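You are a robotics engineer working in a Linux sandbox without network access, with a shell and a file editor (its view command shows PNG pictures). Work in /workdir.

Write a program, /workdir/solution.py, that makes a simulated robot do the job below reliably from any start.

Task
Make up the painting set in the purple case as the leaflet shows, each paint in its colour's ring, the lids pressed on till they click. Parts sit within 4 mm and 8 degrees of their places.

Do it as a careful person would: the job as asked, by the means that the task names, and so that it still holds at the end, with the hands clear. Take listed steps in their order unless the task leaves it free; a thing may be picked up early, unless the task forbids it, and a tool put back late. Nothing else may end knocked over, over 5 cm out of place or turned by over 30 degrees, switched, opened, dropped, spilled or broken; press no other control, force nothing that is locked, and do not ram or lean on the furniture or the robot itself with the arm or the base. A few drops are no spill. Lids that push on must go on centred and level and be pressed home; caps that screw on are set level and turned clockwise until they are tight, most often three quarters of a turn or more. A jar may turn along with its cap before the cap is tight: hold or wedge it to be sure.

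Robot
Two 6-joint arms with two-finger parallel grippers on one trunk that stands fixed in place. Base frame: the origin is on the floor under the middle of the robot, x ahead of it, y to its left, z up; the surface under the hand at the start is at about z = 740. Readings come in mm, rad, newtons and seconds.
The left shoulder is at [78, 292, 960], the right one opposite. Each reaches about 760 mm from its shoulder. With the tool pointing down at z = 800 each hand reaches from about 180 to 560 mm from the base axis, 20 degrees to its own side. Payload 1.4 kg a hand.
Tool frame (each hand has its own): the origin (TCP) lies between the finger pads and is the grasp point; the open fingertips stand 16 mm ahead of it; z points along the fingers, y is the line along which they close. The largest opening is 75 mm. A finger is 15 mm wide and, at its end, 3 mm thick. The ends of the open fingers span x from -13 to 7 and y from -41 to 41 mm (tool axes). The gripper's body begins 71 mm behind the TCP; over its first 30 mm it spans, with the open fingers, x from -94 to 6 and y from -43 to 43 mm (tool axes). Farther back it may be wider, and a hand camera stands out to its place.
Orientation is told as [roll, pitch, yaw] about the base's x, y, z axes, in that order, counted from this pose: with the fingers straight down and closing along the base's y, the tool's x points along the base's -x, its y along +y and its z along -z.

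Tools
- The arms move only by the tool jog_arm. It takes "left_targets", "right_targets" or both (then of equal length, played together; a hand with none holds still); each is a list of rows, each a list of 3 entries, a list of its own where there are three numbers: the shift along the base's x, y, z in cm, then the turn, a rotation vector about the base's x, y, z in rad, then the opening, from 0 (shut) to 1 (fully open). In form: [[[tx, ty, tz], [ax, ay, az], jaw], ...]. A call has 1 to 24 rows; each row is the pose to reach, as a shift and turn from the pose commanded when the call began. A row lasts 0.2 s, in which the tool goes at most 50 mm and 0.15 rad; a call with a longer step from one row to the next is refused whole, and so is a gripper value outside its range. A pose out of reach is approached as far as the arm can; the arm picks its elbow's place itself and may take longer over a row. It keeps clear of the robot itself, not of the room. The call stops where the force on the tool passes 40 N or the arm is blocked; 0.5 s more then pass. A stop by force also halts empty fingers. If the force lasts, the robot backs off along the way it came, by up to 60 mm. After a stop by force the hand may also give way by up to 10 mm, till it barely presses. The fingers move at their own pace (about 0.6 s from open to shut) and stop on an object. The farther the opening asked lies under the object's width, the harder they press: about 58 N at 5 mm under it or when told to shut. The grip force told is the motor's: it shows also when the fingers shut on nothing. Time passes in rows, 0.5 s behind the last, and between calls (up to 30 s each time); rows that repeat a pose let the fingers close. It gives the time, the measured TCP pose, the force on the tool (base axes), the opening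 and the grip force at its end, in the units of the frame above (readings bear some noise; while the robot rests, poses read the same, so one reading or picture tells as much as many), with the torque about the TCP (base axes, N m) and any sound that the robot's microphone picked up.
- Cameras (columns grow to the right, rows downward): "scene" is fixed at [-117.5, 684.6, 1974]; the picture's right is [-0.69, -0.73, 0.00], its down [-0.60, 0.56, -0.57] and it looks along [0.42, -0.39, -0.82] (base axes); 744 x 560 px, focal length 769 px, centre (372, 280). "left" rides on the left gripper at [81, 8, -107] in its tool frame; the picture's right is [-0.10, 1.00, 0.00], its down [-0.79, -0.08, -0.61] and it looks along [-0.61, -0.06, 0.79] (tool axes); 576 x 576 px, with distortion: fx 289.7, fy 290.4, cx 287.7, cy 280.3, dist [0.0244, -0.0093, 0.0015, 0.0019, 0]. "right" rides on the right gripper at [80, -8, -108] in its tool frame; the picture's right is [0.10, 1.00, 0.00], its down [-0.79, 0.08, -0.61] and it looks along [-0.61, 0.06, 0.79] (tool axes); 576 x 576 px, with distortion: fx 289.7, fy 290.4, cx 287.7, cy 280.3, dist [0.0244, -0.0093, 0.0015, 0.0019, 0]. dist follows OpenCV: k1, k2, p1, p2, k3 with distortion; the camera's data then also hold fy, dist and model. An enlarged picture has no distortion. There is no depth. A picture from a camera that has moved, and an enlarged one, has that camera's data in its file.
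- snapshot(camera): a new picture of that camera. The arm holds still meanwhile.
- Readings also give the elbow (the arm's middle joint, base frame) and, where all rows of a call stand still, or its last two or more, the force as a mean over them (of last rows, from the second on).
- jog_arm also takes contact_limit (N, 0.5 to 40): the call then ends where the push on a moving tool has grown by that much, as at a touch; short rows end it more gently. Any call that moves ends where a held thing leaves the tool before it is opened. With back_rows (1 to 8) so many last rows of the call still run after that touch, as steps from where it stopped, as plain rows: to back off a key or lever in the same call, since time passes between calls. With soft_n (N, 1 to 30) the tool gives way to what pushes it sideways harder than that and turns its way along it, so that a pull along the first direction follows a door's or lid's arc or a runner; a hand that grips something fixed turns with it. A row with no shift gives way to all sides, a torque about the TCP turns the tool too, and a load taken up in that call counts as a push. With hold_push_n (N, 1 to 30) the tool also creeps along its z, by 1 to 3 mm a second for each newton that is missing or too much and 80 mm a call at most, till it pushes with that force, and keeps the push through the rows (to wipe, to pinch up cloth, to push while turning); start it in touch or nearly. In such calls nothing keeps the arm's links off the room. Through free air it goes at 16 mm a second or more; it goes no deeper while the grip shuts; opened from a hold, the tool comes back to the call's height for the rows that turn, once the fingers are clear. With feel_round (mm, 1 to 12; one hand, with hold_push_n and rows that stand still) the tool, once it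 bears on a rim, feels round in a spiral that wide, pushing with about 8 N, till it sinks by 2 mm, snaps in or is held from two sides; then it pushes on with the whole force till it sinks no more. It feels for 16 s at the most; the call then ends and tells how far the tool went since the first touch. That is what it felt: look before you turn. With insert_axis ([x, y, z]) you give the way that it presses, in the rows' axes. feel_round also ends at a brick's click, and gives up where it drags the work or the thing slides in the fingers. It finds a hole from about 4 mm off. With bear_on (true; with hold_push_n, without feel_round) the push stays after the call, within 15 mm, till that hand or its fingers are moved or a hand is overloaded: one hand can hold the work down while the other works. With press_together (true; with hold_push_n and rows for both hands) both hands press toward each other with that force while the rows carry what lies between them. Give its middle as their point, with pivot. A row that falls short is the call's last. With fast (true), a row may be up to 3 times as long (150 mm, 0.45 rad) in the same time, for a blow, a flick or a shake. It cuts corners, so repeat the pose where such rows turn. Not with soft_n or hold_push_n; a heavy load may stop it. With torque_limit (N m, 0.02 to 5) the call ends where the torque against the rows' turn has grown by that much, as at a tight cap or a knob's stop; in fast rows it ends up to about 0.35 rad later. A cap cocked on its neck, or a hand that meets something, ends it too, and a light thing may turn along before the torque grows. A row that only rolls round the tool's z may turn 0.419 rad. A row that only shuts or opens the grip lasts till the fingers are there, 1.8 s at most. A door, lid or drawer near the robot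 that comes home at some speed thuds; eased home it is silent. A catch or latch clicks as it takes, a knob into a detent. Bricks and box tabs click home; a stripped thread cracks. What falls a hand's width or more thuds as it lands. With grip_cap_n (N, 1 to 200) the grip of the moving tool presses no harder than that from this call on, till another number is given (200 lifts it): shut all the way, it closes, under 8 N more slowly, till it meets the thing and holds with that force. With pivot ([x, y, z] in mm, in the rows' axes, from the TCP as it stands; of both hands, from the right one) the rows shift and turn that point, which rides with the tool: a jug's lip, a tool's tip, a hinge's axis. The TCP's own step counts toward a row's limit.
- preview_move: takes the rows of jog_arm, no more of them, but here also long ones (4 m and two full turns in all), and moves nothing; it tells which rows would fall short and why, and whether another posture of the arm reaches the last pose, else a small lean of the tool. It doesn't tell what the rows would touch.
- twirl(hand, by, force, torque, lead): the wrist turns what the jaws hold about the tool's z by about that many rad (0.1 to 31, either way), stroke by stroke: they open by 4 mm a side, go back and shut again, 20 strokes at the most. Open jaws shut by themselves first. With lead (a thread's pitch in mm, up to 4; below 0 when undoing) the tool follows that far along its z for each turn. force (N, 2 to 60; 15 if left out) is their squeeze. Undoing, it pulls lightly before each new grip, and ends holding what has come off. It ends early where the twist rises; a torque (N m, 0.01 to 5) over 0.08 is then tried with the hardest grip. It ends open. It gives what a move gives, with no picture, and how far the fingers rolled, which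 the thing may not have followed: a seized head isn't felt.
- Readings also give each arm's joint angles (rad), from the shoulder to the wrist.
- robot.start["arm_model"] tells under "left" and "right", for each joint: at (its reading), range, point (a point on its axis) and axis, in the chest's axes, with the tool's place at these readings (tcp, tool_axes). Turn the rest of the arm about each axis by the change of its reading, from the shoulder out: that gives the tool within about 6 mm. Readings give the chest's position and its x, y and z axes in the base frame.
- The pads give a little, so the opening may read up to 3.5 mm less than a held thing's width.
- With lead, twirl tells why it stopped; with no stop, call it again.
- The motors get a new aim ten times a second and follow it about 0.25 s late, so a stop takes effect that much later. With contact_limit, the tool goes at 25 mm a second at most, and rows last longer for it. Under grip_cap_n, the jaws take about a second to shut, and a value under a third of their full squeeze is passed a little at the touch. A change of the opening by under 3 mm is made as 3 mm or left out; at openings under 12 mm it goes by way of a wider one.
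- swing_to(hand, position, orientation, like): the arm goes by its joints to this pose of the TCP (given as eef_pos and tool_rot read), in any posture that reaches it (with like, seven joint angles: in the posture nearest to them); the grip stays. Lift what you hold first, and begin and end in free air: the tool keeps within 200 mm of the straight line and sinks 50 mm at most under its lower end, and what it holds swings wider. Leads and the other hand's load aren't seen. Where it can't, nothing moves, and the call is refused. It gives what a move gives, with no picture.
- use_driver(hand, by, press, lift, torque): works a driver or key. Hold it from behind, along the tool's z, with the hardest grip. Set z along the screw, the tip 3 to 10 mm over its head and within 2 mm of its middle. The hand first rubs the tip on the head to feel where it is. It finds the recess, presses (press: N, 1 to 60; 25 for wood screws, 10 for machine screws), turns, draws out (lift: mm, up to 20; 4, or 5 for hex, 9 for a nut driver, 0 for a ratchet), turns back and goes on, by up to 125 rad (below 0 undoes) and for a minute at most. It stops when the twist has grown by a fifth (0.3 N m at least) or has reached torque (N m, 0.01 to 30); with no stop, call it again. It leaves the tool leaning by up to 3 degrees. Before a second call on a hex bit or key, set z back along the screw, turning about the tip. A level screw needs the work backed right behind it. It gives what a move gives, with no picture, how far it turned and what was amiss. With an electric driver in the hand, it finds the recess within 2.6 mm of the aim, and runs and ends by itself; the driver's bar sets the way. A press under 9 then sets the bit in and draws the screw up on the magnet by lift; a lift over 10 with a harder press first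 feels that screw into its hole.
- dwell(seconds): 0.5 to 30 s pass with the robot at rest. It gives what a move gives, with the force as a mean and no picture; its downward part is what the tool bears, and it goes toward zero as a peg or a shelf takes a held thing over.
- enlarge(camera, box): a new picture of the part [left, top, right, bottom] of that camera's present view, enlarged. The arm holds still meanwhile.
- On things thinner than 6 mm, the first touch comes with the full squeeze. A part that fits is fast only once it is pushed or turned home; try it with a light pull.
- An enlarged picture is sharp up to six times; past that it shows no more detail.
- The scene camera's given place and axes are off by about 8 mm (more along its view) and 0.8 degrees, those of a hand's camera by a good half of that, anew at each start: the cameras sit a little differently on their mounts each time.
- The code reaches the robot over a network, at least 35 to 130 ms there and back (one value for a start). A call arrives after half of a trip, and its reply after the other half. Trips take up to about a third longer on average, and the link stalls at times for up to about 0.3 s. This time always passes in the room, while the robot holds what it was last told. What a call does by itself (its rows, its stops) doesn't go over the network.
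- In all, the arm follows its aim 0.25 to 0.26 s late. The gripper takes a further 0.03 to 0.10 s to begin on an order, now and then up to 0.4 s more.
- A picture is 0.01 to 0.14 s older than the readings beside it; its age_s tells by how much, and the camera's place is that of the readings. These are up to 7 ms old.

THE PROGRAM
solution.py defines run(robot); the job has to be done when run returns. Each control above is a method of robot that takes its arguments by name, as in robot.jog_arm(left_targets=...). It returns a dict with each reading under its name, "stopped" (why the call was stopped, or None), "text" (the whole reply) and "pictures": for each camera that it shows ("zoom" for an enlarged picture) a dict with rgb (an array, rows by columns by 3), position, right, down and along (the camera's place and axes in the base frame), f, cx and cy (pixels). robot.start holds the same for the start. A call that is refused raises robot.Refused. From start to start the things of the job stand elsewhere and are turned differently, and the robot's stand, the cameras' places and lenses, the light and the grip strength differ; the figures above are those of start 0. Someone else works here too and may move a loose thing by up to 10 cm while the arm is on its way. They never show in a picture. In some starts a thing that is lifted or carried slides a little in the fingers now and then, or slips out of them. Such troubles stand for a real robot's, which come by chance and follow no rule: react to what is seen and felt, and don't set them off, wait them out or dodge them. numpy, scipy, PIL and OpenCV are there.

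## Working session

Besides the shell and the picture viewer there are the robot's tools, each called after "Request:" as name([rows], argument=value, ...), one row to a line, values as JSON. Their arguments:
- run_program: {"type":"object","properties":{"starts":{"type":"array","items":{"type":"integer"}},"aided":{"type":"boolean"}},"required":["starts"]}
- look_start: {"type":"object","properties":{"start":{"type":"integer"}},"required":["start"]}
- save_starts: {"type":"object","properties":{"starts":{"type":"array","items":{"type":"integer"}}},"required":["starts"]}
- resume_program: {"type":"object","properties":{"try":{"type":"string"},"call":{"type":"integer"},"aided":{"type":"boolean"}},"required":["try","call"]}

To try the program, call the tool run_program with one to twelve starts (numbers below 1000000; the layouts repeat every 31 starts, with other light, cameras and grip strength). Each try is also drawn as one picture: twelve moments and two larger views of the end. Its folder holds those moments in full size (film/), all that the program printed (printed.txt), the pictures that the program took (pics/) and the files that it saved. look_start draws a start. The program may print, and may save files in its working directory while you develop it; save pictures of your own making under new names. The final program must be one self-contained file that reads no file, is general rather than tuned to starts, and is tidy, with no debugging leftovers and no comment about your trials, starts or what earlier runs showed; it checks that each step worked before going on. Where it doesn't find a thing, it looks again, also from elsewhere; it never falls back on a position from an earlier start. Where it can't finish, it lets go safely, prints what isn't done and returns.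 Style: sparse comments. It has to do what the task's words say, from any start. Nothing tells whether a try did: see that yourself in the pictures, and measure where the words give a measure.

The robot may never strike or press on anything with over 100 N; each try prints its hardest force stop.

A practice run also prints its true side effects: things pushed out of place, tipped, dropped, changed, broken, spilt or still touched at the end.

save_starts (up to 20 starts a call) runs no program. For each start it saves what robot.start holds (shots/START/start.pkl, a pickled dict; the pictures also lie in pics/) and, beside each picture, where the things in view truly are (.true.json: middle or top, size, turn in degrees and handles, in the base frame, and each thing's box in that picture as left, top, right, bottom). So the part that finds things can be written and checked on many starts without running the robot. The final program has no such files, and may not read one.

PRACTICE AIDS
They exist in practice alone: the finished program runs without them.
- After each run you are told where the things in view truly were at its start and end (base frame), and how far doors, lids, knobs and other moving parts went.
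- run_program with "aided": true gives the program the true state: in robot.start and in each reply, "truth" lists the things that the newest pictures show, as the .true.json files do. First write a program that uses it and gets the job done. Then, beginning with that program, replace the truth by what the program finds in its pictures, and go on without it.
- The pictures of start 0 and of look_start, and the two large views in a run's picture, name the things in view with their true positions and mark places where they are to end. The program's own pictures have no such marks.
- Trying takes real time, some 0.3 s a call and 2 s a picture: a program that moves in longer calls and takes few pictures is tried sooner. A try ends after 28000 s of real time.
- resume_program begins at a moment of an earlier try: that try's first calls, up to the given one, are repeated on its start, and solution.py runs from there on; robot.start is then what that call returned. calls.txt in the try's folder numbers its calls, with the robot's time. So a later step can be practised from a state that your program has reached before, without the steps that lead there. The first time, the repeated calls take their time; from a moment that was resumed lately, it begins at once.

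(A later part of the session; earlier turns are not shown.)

Request:
run_program(starts=[0], aided=true)

```text
start 0: the program ran to its end; ended at 0 s after 6 calls; force stops 0; side effects: none; picture: runs/003_start0/film.png
truly, at the start (base frame, mm): painting set case middle [519.0, 75.0, 749.0], turned -90.0 degrees; chunky plaster star middle [751.0, 430.0, 749.0], turned -16.0 degrees; chunky plaster butterfly middle [330.0, -10.0, 749.0], turned 98.0 degrees; chunky plaster daisy middle [692.0, 288.0, 749.0], turned 69.0 degrees; chunky plaster frog middle [669.0, 529.0, 749.0], turned -77.0 degrees; chunky plaster heart middle [681.0, 101.0, 749.0], turned -42.0 degrees; chunky plaster paw middle [469.0, 499.0, 752.0], turned 176.0 degrees; red paint pot middle [381.0, -142.0, 755.0], turned 10.0 degrees; yellow paint pot middle [419.0, -233.0, 755.0], turned 163.0 degrees; green paint pot middle [623.0, -226.0, 755.0], turned -80.0 degrees; blue paint pot middle [711.0, 18.0, 755.0], turned 70.0 degrees; pink paint pot middle [689.0, -152.0, 755.0], turned -175.0 degrees; chunky paint brush middle [356.0, 398.0, 757.0], turned -174.0 degrees; chunky paint brush middle [400.0, 403.0, 757.0], turned -174.0 degrees; paint pot lid middle [373.0, 76.0, 746.0], turned -158.0 degrees; paint pot lid middle [365.0, -302.0, 746.0], turned -96.0 degrees
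truly, at the end (base frame, mm): painting set case middle [519.0, 75.0, 749.0], turned -90.0 degrees; chunky plaster star middle [751.0, 430.0, 749.0], turned -16.0 degrees; chunky plaster butterfly middle [330.0, -10.0, 749.0], turned 98.0 degrees; chunky plaster daisy middle [692.0, 288.0, 749.0], turned 69.0 degrees; chunky plaster frog middle [669.0, 529.0, 749.0], turned -77.0 degrees; chunky plaster heart middle [681.0, 101.0, 749.0], turned -42.0 degrees; chunky plaster paw middle [469.0, 499.0, 752.0], turned 176.0 degrees; red paint pot middle [381.0, -142.0, 755.0], turned 10.0 degrees; yellow paint pot middle [419.0, -233.0, 755.0], turned 163.0 degrees; green paint pot middle [623.0, -226.0, 755.0], turned -80.0 degrees; blue paint pot middle [711.0, 18.0, 755.0], turned 70.0 degrees; pink paint pot middle [689.0, -152.0, 755.0], turned -175.0 degrees; chunky paint brush middle [356.0, 398.0, 757.0], turned -174.0 degrees; chunky paint brush middle [400.0, 403.0, 757.0], turned -174.0 degrees; paint pot lid middle [373.0, 76.0, 746.0], turned -158.0 degrees; paint pot lid middle [365.0, -302.0, 746.0], turned -96.0 degrees
aster butterfly', 'centre': [330.0, -10.0, 749.0], 'size': [53.0, 43.0, 19.0], 'yaw': 98.0, 'tilt': 0, 'foot_top_z': [740.0, 759.0]}, {'name': 'chunky plaster daisy', 'centre': [692.0, 288.0, 749.0], 'size': [43.0, 40.0, 18.0], 'yaw': 69.0, 'tilt': 0, 'foot_top_z': [740.0, 758.0]}, {'name': 'chunky plaster frog', 'centre': [669.0, 529.0, 749.0], 'size': [50.0, 37.0, 18.0], 'yaw': -77.0, 'tilt': 0, 'foot_top_z': [740.0, 758.0]}, {'name': 'chunky plaster heart', 'centre': [681.0, 101.0, 749.0], 'size': [53.0, 54.0, 18.0], 'yaw': -42.0, 'tilt': 0, 'foot_top_z': [740.0, 758.0]}, {'name': 'chunky plaster paw', 'centre': [469.0, 499.0, 752.0],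 'size': [42.0, 47.0, 18.0], 'yaw': 176.0, 'tilt': 0, 'foot_top_z': [743.0, 761.0]}, {'name': 'red paint pot', 'centre': [381.0, -142.0, 755.0], 'size': [30.0, 30.0, 30.0], 'yaw': 10.0, 'tilt': 0, 'foot_top_z': [740.0, 770.0]}, {'name': 'yellow paint pot', 'centre': [419.0, -233.0, 755.0], 'size': [30.0, 30.0, 30.0], 'yaw': 163.0, 'tilt': 0, 'foot_top_z': [740.0, 770.0]}, {'name': 'green paint pot', 'centre': [623.0, -226.0, 755.0], 'size': [30.0, 30.0, 30.0], 'yaw': -80.0, 'tilt': 0, 'foot_top_z': [740.0, 770.0]}, {'name': 'blue paint pot', 'centre': [711.0, 18.0, 755.0], 'size': [30.0, 30.0, 30.0], 'yaw': 70.0, 'tilt': 0, 'foot_top_z': [740.0, 770.0]}, {'name': 'pink paint pot', 'centre': [689.0, -152.0, 755.0], 'size': [30.0, 30.0, 30.0], 'yaw': -175.0, 'tilt': 0, 'foot_top_z': [740.0, 770.0]}, {'name': 'chunky paint brush', 'centre': [356.0, 398.0, 757.0], 'size': [10.0, 10.0, 125.0], 'yaw': -174.0, 'tilt': 90, 'foot_top_z': [752.0, 762.0]}, {'name': 'chunky paint brush', 'centre': [400.0, 403.0, 757.0], 'size': [10.0, 10.0, 125.0], 'yaw': -174.0, 'tilt': 90, 'foot_top_z': [752.0, 762.0]}, {'name': 'paint pot lid', 'centre': [373.0, 76.0, 746.0], 'size': [36.0, 36.0, 12.0], 'yaw': -158.0, 'tilt': 0, 'foot_top_z': [740.0, 752.0]}, {'name': 'paint pot lid', 'centre': [365.0, -302.0, 746.0], 'size': [36.0, 36.0, 12.0], 'yaw': -96.0, 'tilt': 0, 'foot_top_z': [740.0, 752.0]}]
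['Refused', '__class__', '__delattr__', '__dict__', '__dir__', '__doc__', '__eq__', '__firstlineno__', '__format__', '__ge__', '__getattr__', '__getattribute__', '__getstate__', '__gt__', '__hash__', '__init__', '__init_subclass__', '__le__', '__lt__', '__module__', '__ne__', '__new__', '__reduce__', '__reduce_ex__', '__repr__', '__setattr__', '__sizeof__', '__static_attributes__', '__str__', '__subclasshook__', '__weakref__', '_answer', '_n', 'start']
```

```bash
cd /workdir; ls -R runs/003_start0 | head -40; head -c 1500 runs/003_start0/printed.txt; cat runs/003_start0/calls.txt; python3 -c "
from PIL import Image
import glob
fs=sorted(glob.glob('runs/003_start0/pics/*zoom*.png'))
print([Image.open(f).size for f in fs])
im=Image.new('RGB',(700*3,700*2))
for i,f in enumerate(fs):
    im.paste(Image.open(f).resize((700,700)),((i%3)*700,(i//3)*700))
im.save('/tmp/m.png')
"
```

```text
runs/003_start0:
calls.txt
film
film.png
pics
printed.txt
solution.py

runs/003_start0/film:
00_0s.png
01_0s.png
02_0s.png
03_0s.png
04_0s.png
05_0s.png
06_0s.png
07_0s.png
08_0s.png
09_0s.png
10_0s.png
11_0s.png

runs/003_start0/pics:
000_left.json
000_left.png
000_right.json
000_right.png
000_scene.json
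000_scene.png
001_zoom.json
001_zoom.png
002_zoom.json
002_zoom.png
003_zoom.json
003_zoom.png
004_zoom.json
004_zoom.png
005_zoom.json
005_zoom.png
006_zoom.json
5.60 times; it has an f, cx and cy of its own
{'position': array([-117.5,  684.6, 1974. ]), 'right': array([-0.6863, -0.7273,  0.    ]), 'down': array([-0.5957,  0.5621, -0.5738]), 'along': array([ 0.4173, -0.3938, -0.819 ]), 'f': 4308.0, 'cx': 551.2, 'cy': 1092.0, 'age_s': 0.038, 'rgb': (560, 744, 3)}
[{'name': 'painting set case', 'centre': [519.0, 75.0, 749.0], 'size': [320.0, 208.0, 18.0], 'yaw': -90.0, 'tilt': 0, 'foot_top_z': [740.0, 758.0]}, {'name': 'chunky plaster star', 'centre': [751.0, 430.0, 749.0], 'size': [43.0, 41.0, 18.0], 'yaw': -16.0, 'tilt': 0, 'foot_top_z': [740.0, 758.0]}, {'name': 'chunky plaster butterfly', 'centre': [330.0, -10.0, 749.0], 'size': [53.0, 43.0, 19.0], 'yaw': 98.0, 'tilt': 0, 'foot_top_z': [740.0, 759.0]}, {'name': 'chunky plaster daisy', 'centre': [692.0, 288.0, 749.0], 'size': [43.0, 40.0, 18.0], 'yaw': 69.0, 'tilt': 0, 'foot_top_z': [740.0, 758.0]}, {'name': 'chunky plaster frog', 'centre': [669.0, 529.0, 749.0], 'size': [50.0, 37.0, 18.0], 'yaw': -77.0, 'tilt': 0, 'foot_top_z': [740.0, 758.0]}, {'name': 'chunky plaster heart', 'centre': [681.0, 101.0, 749.0], 'size': [53.0, 54.0, 18.0], 'yaw': -42.0, 'tilt': 0, 'foot_top_z': [740.0, 758.0]}, {'name': 'chunky plaster paw', 'centre': [469.0, 499.0, 752.0], 'size': [42.0, 47.0, 18.0], 'yaw': 176.0, 'tilt': 0, 'foot_top_z': [743.0, 761.0]}, {'name': 'red paint pot', 'centre': [381.0, -142.0, 755.0], 'size': [30.0, 30.0, 30.0], 'yaw': 10.0, 'tilt': 0, 'foot_top_z': [740.0, 770.0]}, {'name1 0.1 s enlarge
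2 0.1 s enlarge
3 0.2 s enlarge
4 0.3 s enlarge
5 0.3 s enlarge
6 0.4 s enlarge
[(744, 560), (744, 560), (744, 560), (744, 560), (744, 560), (744, 560)]
```

View /tmp/m.png

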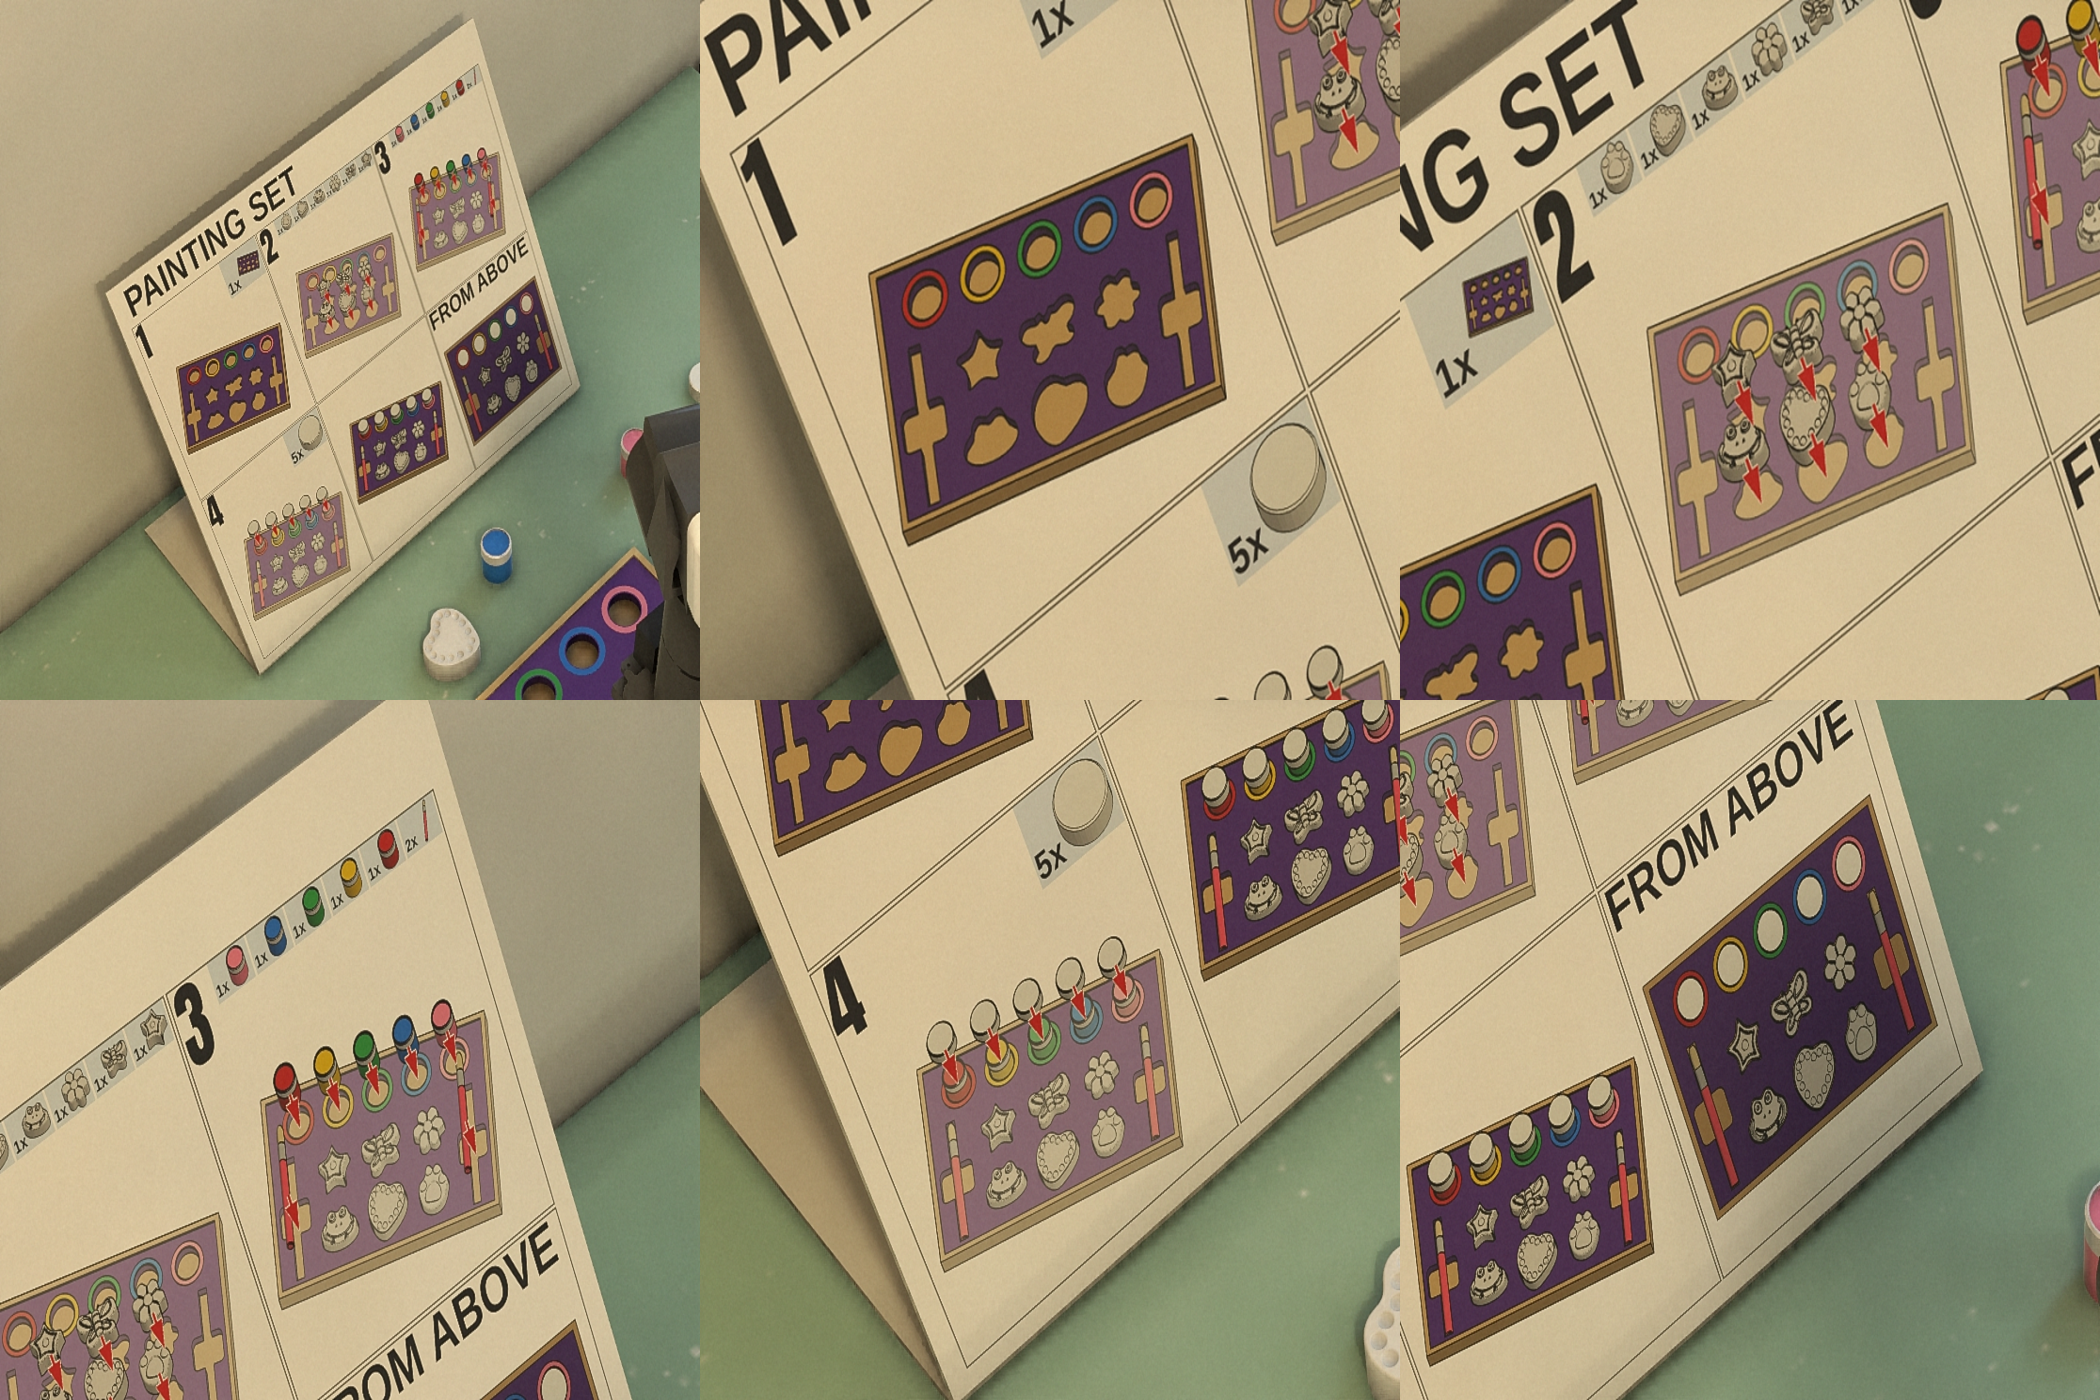

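```bash
mkdir -p /workdir/dev; cd /workdir; cat > dev/common.py <<'E'
import json,pickle,numpy as np
def truth(s):
    T={}
    for c in ['scene','left','right']:
        for t in json.load(open(f'/workdir/shots/{s}/pics/000_{c}.true.json'))['things']:
            T[(t['name'],tuple(t['centre']))]=t
    return list(T.values())
def start(s): return pickle.load(open(f'/workdir/shots/{s}/start.pkl','rb'))
E
python3 -c "
import sys; sys.path.insert(0,'dev')
from common import *
from scipy.spatial.transform import Rotation as R
for s in range(31):
    st=start(s)
    o=[]
    for t in truth(s):
        c=np.array(t['centre'][:2])
        d=min(np.hypot(*(c-[60,300])),np.hypot(*(c-[60,-300])))
        if d>640: o.append((t['name'].replace('chunky plaster ','').replace(' paint pot',''),int(d)))
    print(s,st['chest position'],np.round(st['scene']['position'] if 'scene' in st else st['pictures']['scene']['position']),st['pictures']['scene']['f'],st['pictures']['left']['f'],o)
for s in range(4):
  for h in ['left','right']:
    m=start(s)['arm_model'][h]
    P=np.array(m['point']);A=np.array(m['axis']);q=np.array(m['at']);tcp=np.array(m['tcp']);ax=np.array(m['tool_axes']).T
    tgt=np.array([0,0,0,0,0,np.pi/2,0])
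    for i in range(7):
        if i==2: continue
        Rm=R.from_rotvec(A[i]/np.linalg.norm(A[i])*(tgt[i]-q[i])).as_matrix()
        P[i+1:]=(P[i+1:]-P[i])@Rm.T+P[i];A[i+1:]=A[i+1:]@Rm.T;tcp=Rm@(tcp-P[i])+P[i];ax=Rm@ax
    if s<2:print(h,np.round(P,1).tolist(),np.round(A,3).tolist(),np.round(tcp,1),np.round(ax,3).tolist())
"

```

```text
0 [0.1, 0.1, 960.0] [-118.  685. 1974.] 769.3 289.7 [('star', 703), ('frog', 650), ('heart', 652), ('blue', 709), ('pink', 646)]
1 [0.0, 0.1, 959.9] [ 263.    3. 1886.] 502.0 289.7 [('heart', 655)]
2 [-0.1, 0.1, 960.0] [  60.  757. 1553.] 610.3 289.7 [('butterfly', 657)]
3 [-0.0, 0.1, 960.0] [-398.  952. 2198.] 769.3 289.7 [('pink', 674)]
4 [-0.2, -0.0, 959.8] [  71. 1001. 1833.] 769.3 289.7 [('butterfly', 678), ('red', 682), ('green', 684), ('paint pot lid', 649)]
5 [0.2, -0.0, 960.1] [ 114.  863. 1969.] 758.9 289.7 [('star', 654), ('butterfly', 723), ('daisy', 665), ('red', 737), ('green', 645), ('paint pot lid', 650)]
6 [0.1, 0.1, 960.1] [ 156.  930. 1434.] 627.0 289.7 []
7 [-0.0, -0.1, 960.1] [  43.  721. 1608.] 638.8 289.7 [('red', 724)]
8 [0.1, 0.1, 959.9] [  98. 1055. 1633.] 769.3 289.7 [('paint pot lid', 699)]
9 [0.1, 0.0, 960.1] [  68.  432. 2137.] 623.5 289.7 []
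10 [0.1, -0.1, 960.0] [ -50.  809. 1484.] 659.4 289.7 [('star', 688)]
11 [-0.1, 0.1, 960.1] [ 143.  902. 1387.] 620.9 289.7 []
12 [0.1, 0.0, 960.1] [ -212. -1404.  1815.] 769.3 289.7 []
13 [0.1, 0.0, 960.1] [  62. 1089. 1707.] 739.3 289.7 [('red', 718)]
14 [0.1, -0.1, 960.0] [ 118.  860. 1438.] 638.0 289.7 [('blue', 643)]
15 [0.1, 0.1, 960.0] [  98. 1106. 1585.] 769.3 289.7 [('paint pot lid', 653)]
16 [0.1, 0.2, 960.1] [  64.  943. 1678.] 769.3 289.7 [('butterfly', 658), ('paw', 703)]
17 [0.1, 0.1, 960.0] [ 361.  912. 1487.] 582.8 289.7 [('star', 699), ('butterfly', 652), ('heart', 649), ('blue', 663), ('pink', 714)]
18 [0.3, 0.0, 960.1] [-188.  625. 1971.] 769.3 289.7 [('daisy', 643)]
19 [-0.0, -0.0, 960.0] [-501.  942. 2113.] 769.3 289.7 []
20 [-0.0, 0.0, 960.0] [ -68. -527. 1979.] 769.3 289.7 [('pink', 660)]
21 [0.2, -0.1, 960.0] [ 157. -801. 1468.] 705.8 289.7 []
22 [-0.1, 0.0, 960.0] [ 240. -911. 1420.] 624.1 289.7 []
23 [0.2, 0.0, 959.9] [ 291. -921. 1439.] 682.2 289.7 [('daisy', 666), ('heart', 648), ('red', 643), ('blue', 700)]
24 [-0.2, -0.0, 960.0] [  18.  904. 1390.] 609.2 289.7 []
25 [-0.1, -0.1, 960.0] [ 158.  733. 1646.] 575.3 289.7 [('yellow', 664)]
26 [-0.1, -0.0, 960.2] [ -424. -1225.  2026.] 769.3 289.7 []
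27 [0.0, -0.0, 960.0] [-155.  713. 1899.] 769.3 289.7 [('heart', 672)]
28 [0.0, 0.0, 960.1] [-165. -454. 1987.] 769.3 289.7 []
29 [-0.1, 0.1, 960.1] [ 108.  230. 1933.] 500.9 289.7 []
30 [-0.1, 0.0, 959.9] [ 193.  234. 1874.] 469.4 289.7 [('yellow', 660)]
left [[60.0, 300.0, -40.9], [80.0, 300.0, -0.0], [80.0, 300.0, -0.0], [80.0, 299.9, 264.0], [20.1, 300.0, 509.0], [-19.5, 300.0, 583.0], [20.0, 299.9, 618.3]] [[0.0, 0.0, -1.0], [-0.0, 1.0, 0.0], [0.0, 0.0, 0.0], [-0.0, 1.0, -0.0], [-0.0, 1.0, 0.0], [-1.0, -0.0, -0.0], [0.0, -0.0, -1.0]] [ 64.  300.  749.3] [[1.0, -0.0, -0.0], [0.0, 1.0, 0.0], [0.0, -0.0, 1.0]]
right [[60.0, -300.0, -40.9], [80.0, -299.9, 0.0], [80.0, -299.9, 0.0], [80.0, -300.0, 264.0], [20.0, -300.0, 509.1], [-19.4, -300.1, 583.0], [20.1, -300.1, 618.4]] [[0.0, 0.0, 1.0], [-0.0, 1.0, 0.0], [0.0, 0.0, 0.0], [-0.0, 1.0, -0.0], [-0.0, 1.0, -0.0], [1.0, 0.0, 0.0], [-0.0, 0.0, 1.0]] [  64.1 -300.   749.4] [[1.0, -0.0, -0.0], [0.0, 1.0, 0.0], [0.0, -0.0, 1.0]]
left [[60.0, 300.0, -40.9], [80.0, 300.0, -0.0], [80.0, 300.0, -0.0], [80.0, 300.0, 264.0], [19.9, 299.9, 509.0], [-19.6, 300.0, 583.0], [19.9, 300.0, 618.3]] [[0.0, 0.0, -1.0], [-0.0, 1.0, 0.0], [0.0, 0.0, 0.0], [-0.0, 1.0, -0.0], [-0.0, 1.0, -0.0], [-1.0, -0.0, -0.0], [0.0, 0.0, -1.0]] [ 63.9 300.  749.3] [[1.0, -0.0, -0.0], [0.0, 1.0, -0.0], [0.0, 0.0, 1.0]]
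right [[60.0, -300.0, -40.9], [80.0, -299.9, 0.0], [80.0, -299.9, 0.0], [80.0, -300.0, 264.0], [20.1, -299.9, 509.1], [-19.4, -300.0, 583.1], [20.1, -300.0, 618.4]] [[0.0, 0.0, 1.0], [0.0, 1.0, 0.0], [0.0, 0.0, 0.0], [0.0, 1.0, 0.0], [0.0, 1.0, -0.0], [1.0, 0.0, -0.0], [0.0, -0.0, 1.0]] [  64.1 -300.   749.4] [[1.0, 0.0, 0.0], [-0.0, 1.0, -0.0], [-0.0, 0.0, 1.0]]
```

```bash
cd /workdir; cat > solution.py <<'E'
import numpy as np, os, time, pickle
def run(robot):
    print(os.getcwd(), os.listdir('.'), os.path.exists('/workdir/dev'))
    t=time.time()
    r=robot.jog_arm(left_targets=[[[0,3*i,0],[0,0,0],1] for i in range(1,8)])
    print(time.time()-t, r['text'], list(r['pictures']), r.keys())
    t=time.time()
    r=robot.dwell(seconds=0.5)
    print(time.time()-t, r['text'], list(r['pictures']))
    t=time.time()
    r=robot.snapshot(camera='left')
    print(time.time()-t, r['text'], list(r['pictures']), r.keys())
    t=time.time()
    r=robot.enlarge(camera='left',box=[144,144,432,432])
    print(time.time()-t, r['text'], list(r['pictures']), r.keys())
    print({k:(v if k!='rgb' else v.shape) for k,v in r['pictures']['zoom'].items()})
    r=robot.enlarge(camera='left',box=[0,0,576,576])
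    print({k:(v if k!='rgb' else v.shape) for k,v in r['pictures']['zoom'].items()})
    r=robot.preview_move(left_targets=[[[30,0,-20],[0,0,0],1]])
    print(r)
    for b in [[260,80,460,230],[260,150,420,270]]:
        r=robot.enlarge(camera='scene',box=b)
    t=time.time()
    r=robot.jog_arm(left_targets=[[[0,0,0],[0,0,0],0]]*3)
    print(time.time()-t, r['text'], list(r['pictures']))
    r=robot.enlarge(camera='left',box=[144,144,432,432])
    t=time.time()
    r=robot.swing_to(hand='left',position=[450,200,900],orientation=[0,-0.3,0])
    print(time.time()-t, r['text'], list(r['pictures']))
    r=robot.snapshot(camera='scene')
E
```

```text
(no output)
```

Request:
run_program(starts=[6])

```text
start 6: the program ran to its end; ended at 6 s after 12 calls; force stops 0; side effects: none; picture: runs/004_start6/film.png
truly, at the start (base frame, mm): painting set case middle [419.0, 75.0, 749.0], turned -90.0 degrees; chunky plaster star middle [629.0, 511.0, 749.0], turned -34.0 degrees; chunky plaster butterfly middle [607.0, 71.0, 749.0], turned 142.0 degrees; chunky plaster daisy middle [295.0, 531.0, 749.0], turned -39.0 degrees; chunky plaster frog middle [581.0, 198.0, 749.0], turned 118.0 degrees; chunky plaster heart middle [251.0, 171.0, 749.0], turned 8.0 degrees; chunky plaster paw middle [551.0, 441.0, 751.0], turned 137.0 degrees; red paint pot middle [502.0, -152.0, 755.0], turned -141.0 degrees; yellow paint pot middle [378.0, -234.0, 755.0], turned -24.0 degrees; green paint pot middle [627.0, -52.0, 755.0], turned -46.0 degrees; blue paint pot middle [264.0, 47.0, 755.0], turned -75.0 degrees; pink paint pot middle [252.0, -224.0, 755.0], turned -60.0 degrees; chunky paint brush middle [272.0, 400.0, 757.0], turned -174.0 degrees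; chunky paint brush middle [316.0, 405.0, 757.0], turned -174.0 degrees; paint pot lid middle [249.0, -68.0, 746.0], turned 59.0 degrees; paint pot lid middle [660.0, -230.0, 746.0], turned -151.0 degrees
truly, at the end (base frame, mm): painting set case middle [419.0, 75.0, 749.0], turned -90.0 degrees; chunky plaster star middle [629.0, 511.0, 749.0], turned -34.0 degrees; chunky plaster butterfly middle [607.0, 71.0, 749.0], turned 142.0 degrees; chunky plaster daisy middle [295.0, 531.0, 749.0], turned -39.0 degrees; chunky plaster frog middle [581.0, 198.0, 749.0], turned 118.0 degrees; chunky plaster heart middle [251.0, 171.0, 749.0], turned 8.0 degrees; chunky plaster paw middle [551.0, 441.0, 751.0], turned 137.0 degrees; red paint pot middle [502.0, -152.0, 755.0], turned -141.0 degrees; yellow paint pot middle [378.0, -234.0, 755.0], turned -24.0 degrees; green paint pot middle [627.0, -52.0, 755.0], turned -46.0 degrees; blue paint pot middle [264.0, 47.0, 755.0], turned -75.0 degrees; pink paint pot middle [252.0, -224.0, 755.0], turned -60.0 degrees; chunky paint brush middle [272.0, 400.0, 757.0], turned -174.0 degrees; chunky paint brush middle [316.0, 405.0, 757.0], turned -174.0 degrees; paint pot lid middle [249.0, -68.0, 746.0], turned 59.0 degrees; paint pot lid middle [660.0, -230.0, 746.0], turned -151.0 degrees
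1, -0.0776,  0.6106]), 'along': array([ 0.6076, -0.0603, -0.7919]), 'f': 582.6, 'cx': 288.1, 'cy': 273.3, 'age_s': 0.03, 'rgb': (576, 576, 3)}
{'position': array([ 223. ,  354.8, 1108.5]), 'right': array([ 9.830e-02,  9.951e-01, -4.000e-04]), 'down': array([ 0.7881, -0.0776,  0.6106]), 'along': array([ 0.6076, -0.0603, -0.7919]), 'f': 292.6, 'cx': 289.7, 'cy': 281.7, 'age_s': 0.053, 'rgb': (576, 576, 3)}
{'stopped': None, 'text': 'left hand would fall short: row 1 (row 1: joint 4 at its end (1 is at the shoulder); short by 81.0 mm and 0.0 rad; no clear posture reaches the last pose from here; it does with the tool turned by [0.367, -0.367, 0.0] rad about the base axes)', 'left hand would fall short': 'row 1 (row 1: joint 4 at its end (1 is at the shoulder); short by 81.0 mm and 0.0 rad; no clear posture reaches the last pose from here; it does with the tool turned by [0.367, -0.367, 0.0] rad about the base axes)', 'pictures': {}}
1.5822131633758545 clock: 5.1
left_eef_pos: [302.4, 348.3, 999.8]
left_tool_rot: [0.0, 0.0, 0.0]
left_force: [-0.6, -1.0, -0.6]
left_mean force: [-0.69, -0.67, -0.34]
left_ft_torque: [0.07, 0.05, 0.02]
left_opening: 0.0
left_gripper_force: 36.4
left_joint angles: [-0.166, 0.072, 0.0, 1.672, 1.398, 1.571, -0.166]
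left_elbow: [98.0, 306.0, 1223.0]
right_eef_pos: [318.0, -100.4, 958.3]
right_tool_rot: [-0.007, 0.002, 0.003]
right_force: [-0.4, 0.0, -0.1]
right_mean force: [0.04, 0.25, 0.13]
right_ft_torque: [0.03, 0.0, 0.01]
right_opening: 75.0
right_gripper_force: 0.1
right_joint angles: [0.586, 0.353, 0.0, 1.496, 1.299, 1.576, 0.583]
right_elbow: [152.1, -237.9, 1208.2]
left joints allow a turn about the tool's z of: [1.92, -2.269]
chest position: [0.1, 0.1, 960.1]
chest axes: [[1.0, 0.0, 0.0], [0.0, 1.0, 0.0], [0.0, 0.0, 1.0]] []
0.8630926609039307 clock: 6.2
left_eef_pos: [449.6, 200.1, 902.0]
left_tool_rot: [-0.005, -0.3, 0.002]
left_force: [-4.6, 1.1, -0.5]
left_ft_torque: [-0.05, 0.04, -0.06]
left_opening: 0.0
left_gripper_force: 37.0
left_joint angles: [0.253, 0.421, 0.0, 1.616, 0.812, 1.641, 0.243]
left_elbow: [184.2, 268.1, 1200.9]
right_eef_pos: [318.1, -101.2, 958.4]
right_tool_rot: [-0.007, 0.002, 0.002]
right_force: [1.0, 1.2, 0.4]
right_ft_torque: [0.0, 0.0, -0.02]
right_opening: 75.0
right_gripper_force: 0.1
right_joint angles: [0.585, 0.353, 0.0, 1.496, 1.299, 1.576, 0.583]
right_elbow: [152.9, -239.0, 1208.0]
chest position: [0.1, 0.1, 960.1]
chest axes: [[1.0, -0.0001, 0.0], [0.0001, 1.0, 0.0], [0.0, 0.0, 1.0]] []
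```

```bash
cd /workdir; cat runs/004_start6/printed.txt | grep -v "^right\|^chest" | cut -c1-700 | head -70; ls runs/004_start6/pics; cat > dev/mont.py <<'E'
import sys
from PIL import Image, ImageDraw
def mont(fs,out='/tmp/m.png',cols=3,h=None):
    ims=[Image.open(f).convert('RGB') if isinstance(f,str) else Image.fromarray(f) for f in fs]
    if h: ims=[i.resize((int(i.width*h/i.height),h),Image.LANCZOS) for i in ims]
    W=max(i.width for i in ims);H=max(i.height for i in ims)
    im=Image.new('RGB',(W*min(cols,len(ims)),H*((len(ims)+cols-1)//cols)))
    for k,i in enumerate(ims):
        if isinstance(fs[k],str): ImageDraw.Draw(i).text((3,3),fs[k].split('/')[-1],fill=(255,255,0))
        im.paste(i,((k%cols)*W,(k//cols)*H))
    im.save(out)
if __name__=='__main__':
    mont(sys.argv[3:],cols=int(sys.argv[1]),h=int(sys.argv[2]) or None)
E
python3 dev/mont.py 3 0 $(ls runs/004_start6/pics/*.png | grep -v 000_)
```

```text
/workdir/runs/004_start6 ['.link', 'solution.py', 'printed.txt', 'pics'] True
1.4690759181976318 clock: 2.0
left_eef_pos: [302.4, 347.2, 999.9]
left_tool_rot: [0.0, 0.002, -0.002]
left_force: [1.1, -0.9, 1.8]
left_ft_torque: [0.05, 0.06, 0.05]
left_opening: 75.0
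left_gripper_force: 0.0
left_joint angles: [-0.162, 0.072, 0.0, 1.672, 1.398, 1.571, -0.164]
left_elbow: [98.0, 306.0, 1223.0]
left joints allow a turn about the tool's z of: [1.92, -2.269]
0.8495516777038574 clock: 3.0
left_eef_pos: [302.5, 347.2, 999.8]
left_tool_rot: [0.0, 0.002, -0.002]
left_force: [-1.5, 0.2, -0.4]
left_mean force: [-1.15, -0.88, -0.48]
left_ft_torque: [0.05, 0.04, 0.06]
left_opening: 75.0
left_gripper_force: 0.0
left_joint angles: [-0.162, 0.072, 0.0, 1.672, 1.398, 1.571, -0.164]
left_elbow: [98.0, 306.0, 1223.0]
1.2639310359954834 taken ['left'] dict_keys(['stopped', 'text', 'taken', 'pictures'])
0.9054195880889893 2.01 times; it has an f, cx and cy of its own ['zoom'] dict_keys(['stopped', 'text', '2.01 times; it has an f, cx and cy of its own', 'pictures'])
{'position': array([ 223. ,  354.8, 1108.5]), 'right': array([ 9.830e-02,  9.951e-01, -4.000e-04]), 'down': array([ 0.7881, -0.0776,  0.6106]), 'along': array([ 0.6076, -0.0603, -0.7919]), 'f': 582.6, 'cx': 288.1, 'cy': 273.3, 'age_s': 0.03, 'rgb': (576, 576, 3)}
{'position': array([ 223. ,  354.8, 1108.5]), 'right': array([ 9.830e-02,  9.951e-01, -4.000e-04]), 'down': array([ 0.7881, -0.0776,  0.6106]), 'along': array([ 0.6076, -0.0603, -0.7919]), 'f': 292.6, 'cx': 289.7, 'cy': 281.7, 'age_s': 0.053, 'rgb': (576, 576, 3)}
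{'stopped': None, 'text': 'left hand would fall short: row 1 (row 1: joint 4 at its end (1 is at the shoulder); short by 81.0 mm and 0.0 rad; no clear posture reaches the last pose from here; it does with the tool turned by [0.367, -0.367, 0.0] rad about the base axes)', 'left hand would fall short': 'row 1 (row 1: joint 4 at its end (1 is at the shoulder); short by 81.0 mm and 0.0 rad; no clear posture reaches the last pose from here; it does with the tool turned by [0.367, -0.367, 0.0] rad about the base axes)', 'pictures': {}}
1.5822131633758545 clock: 5.1
left_eef_pos: [302.4, 348.3, 999.8]
left_tool_rot: [0.0, 0.0, 0.0]
left_force: [-0.6, -1.0, -0.6]
left_mean force: [-0.69, -0.67, -0.34]
left_ft_torque: [0.07, 0.05, 0.02]
left_opening: 0.0
left_gripper_force: 36.4
left_joint angles: [-0.166, 0.072, 0.0, 1.672, 1.398, 1.571, -0.166]
left_elbow: [98.0, 306.0, 1223.0]
left joints allow a turn about the tool's z of: [1.92, -2.269]
0.8630926609039307 clock: 6.2
left_eef_pos: [449.6, 200.1, 902.0]
left_tool_rot: [-0.005, -0.3, 0.002]
left_force: [-4.6, 1.1, -0.5]
left_ft_torque: [-0.05, 0.04, -0.06]
left_opening: 0.0
left_gripper_force: 37.0
left_joint angles: [0.253, 0.421, 0.0, 1.616, 0.812, 1.641, 0.243]
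left_elbow: [184.2, 268.1, 1200.9]
000_left.json
000_left.png
000_right.json
000_right.png
000_scene.json
000_scene.png
003_left.json
003_left.png
004_zoom.json
004_zoom.png
005_zoom.json
005_zoom.png
007_zoom.json
007_zoom.png
008_zoom.json
008_zoom.png
011_zoom.json
011_zoom.png
013_scene.json
013_scene.png
```

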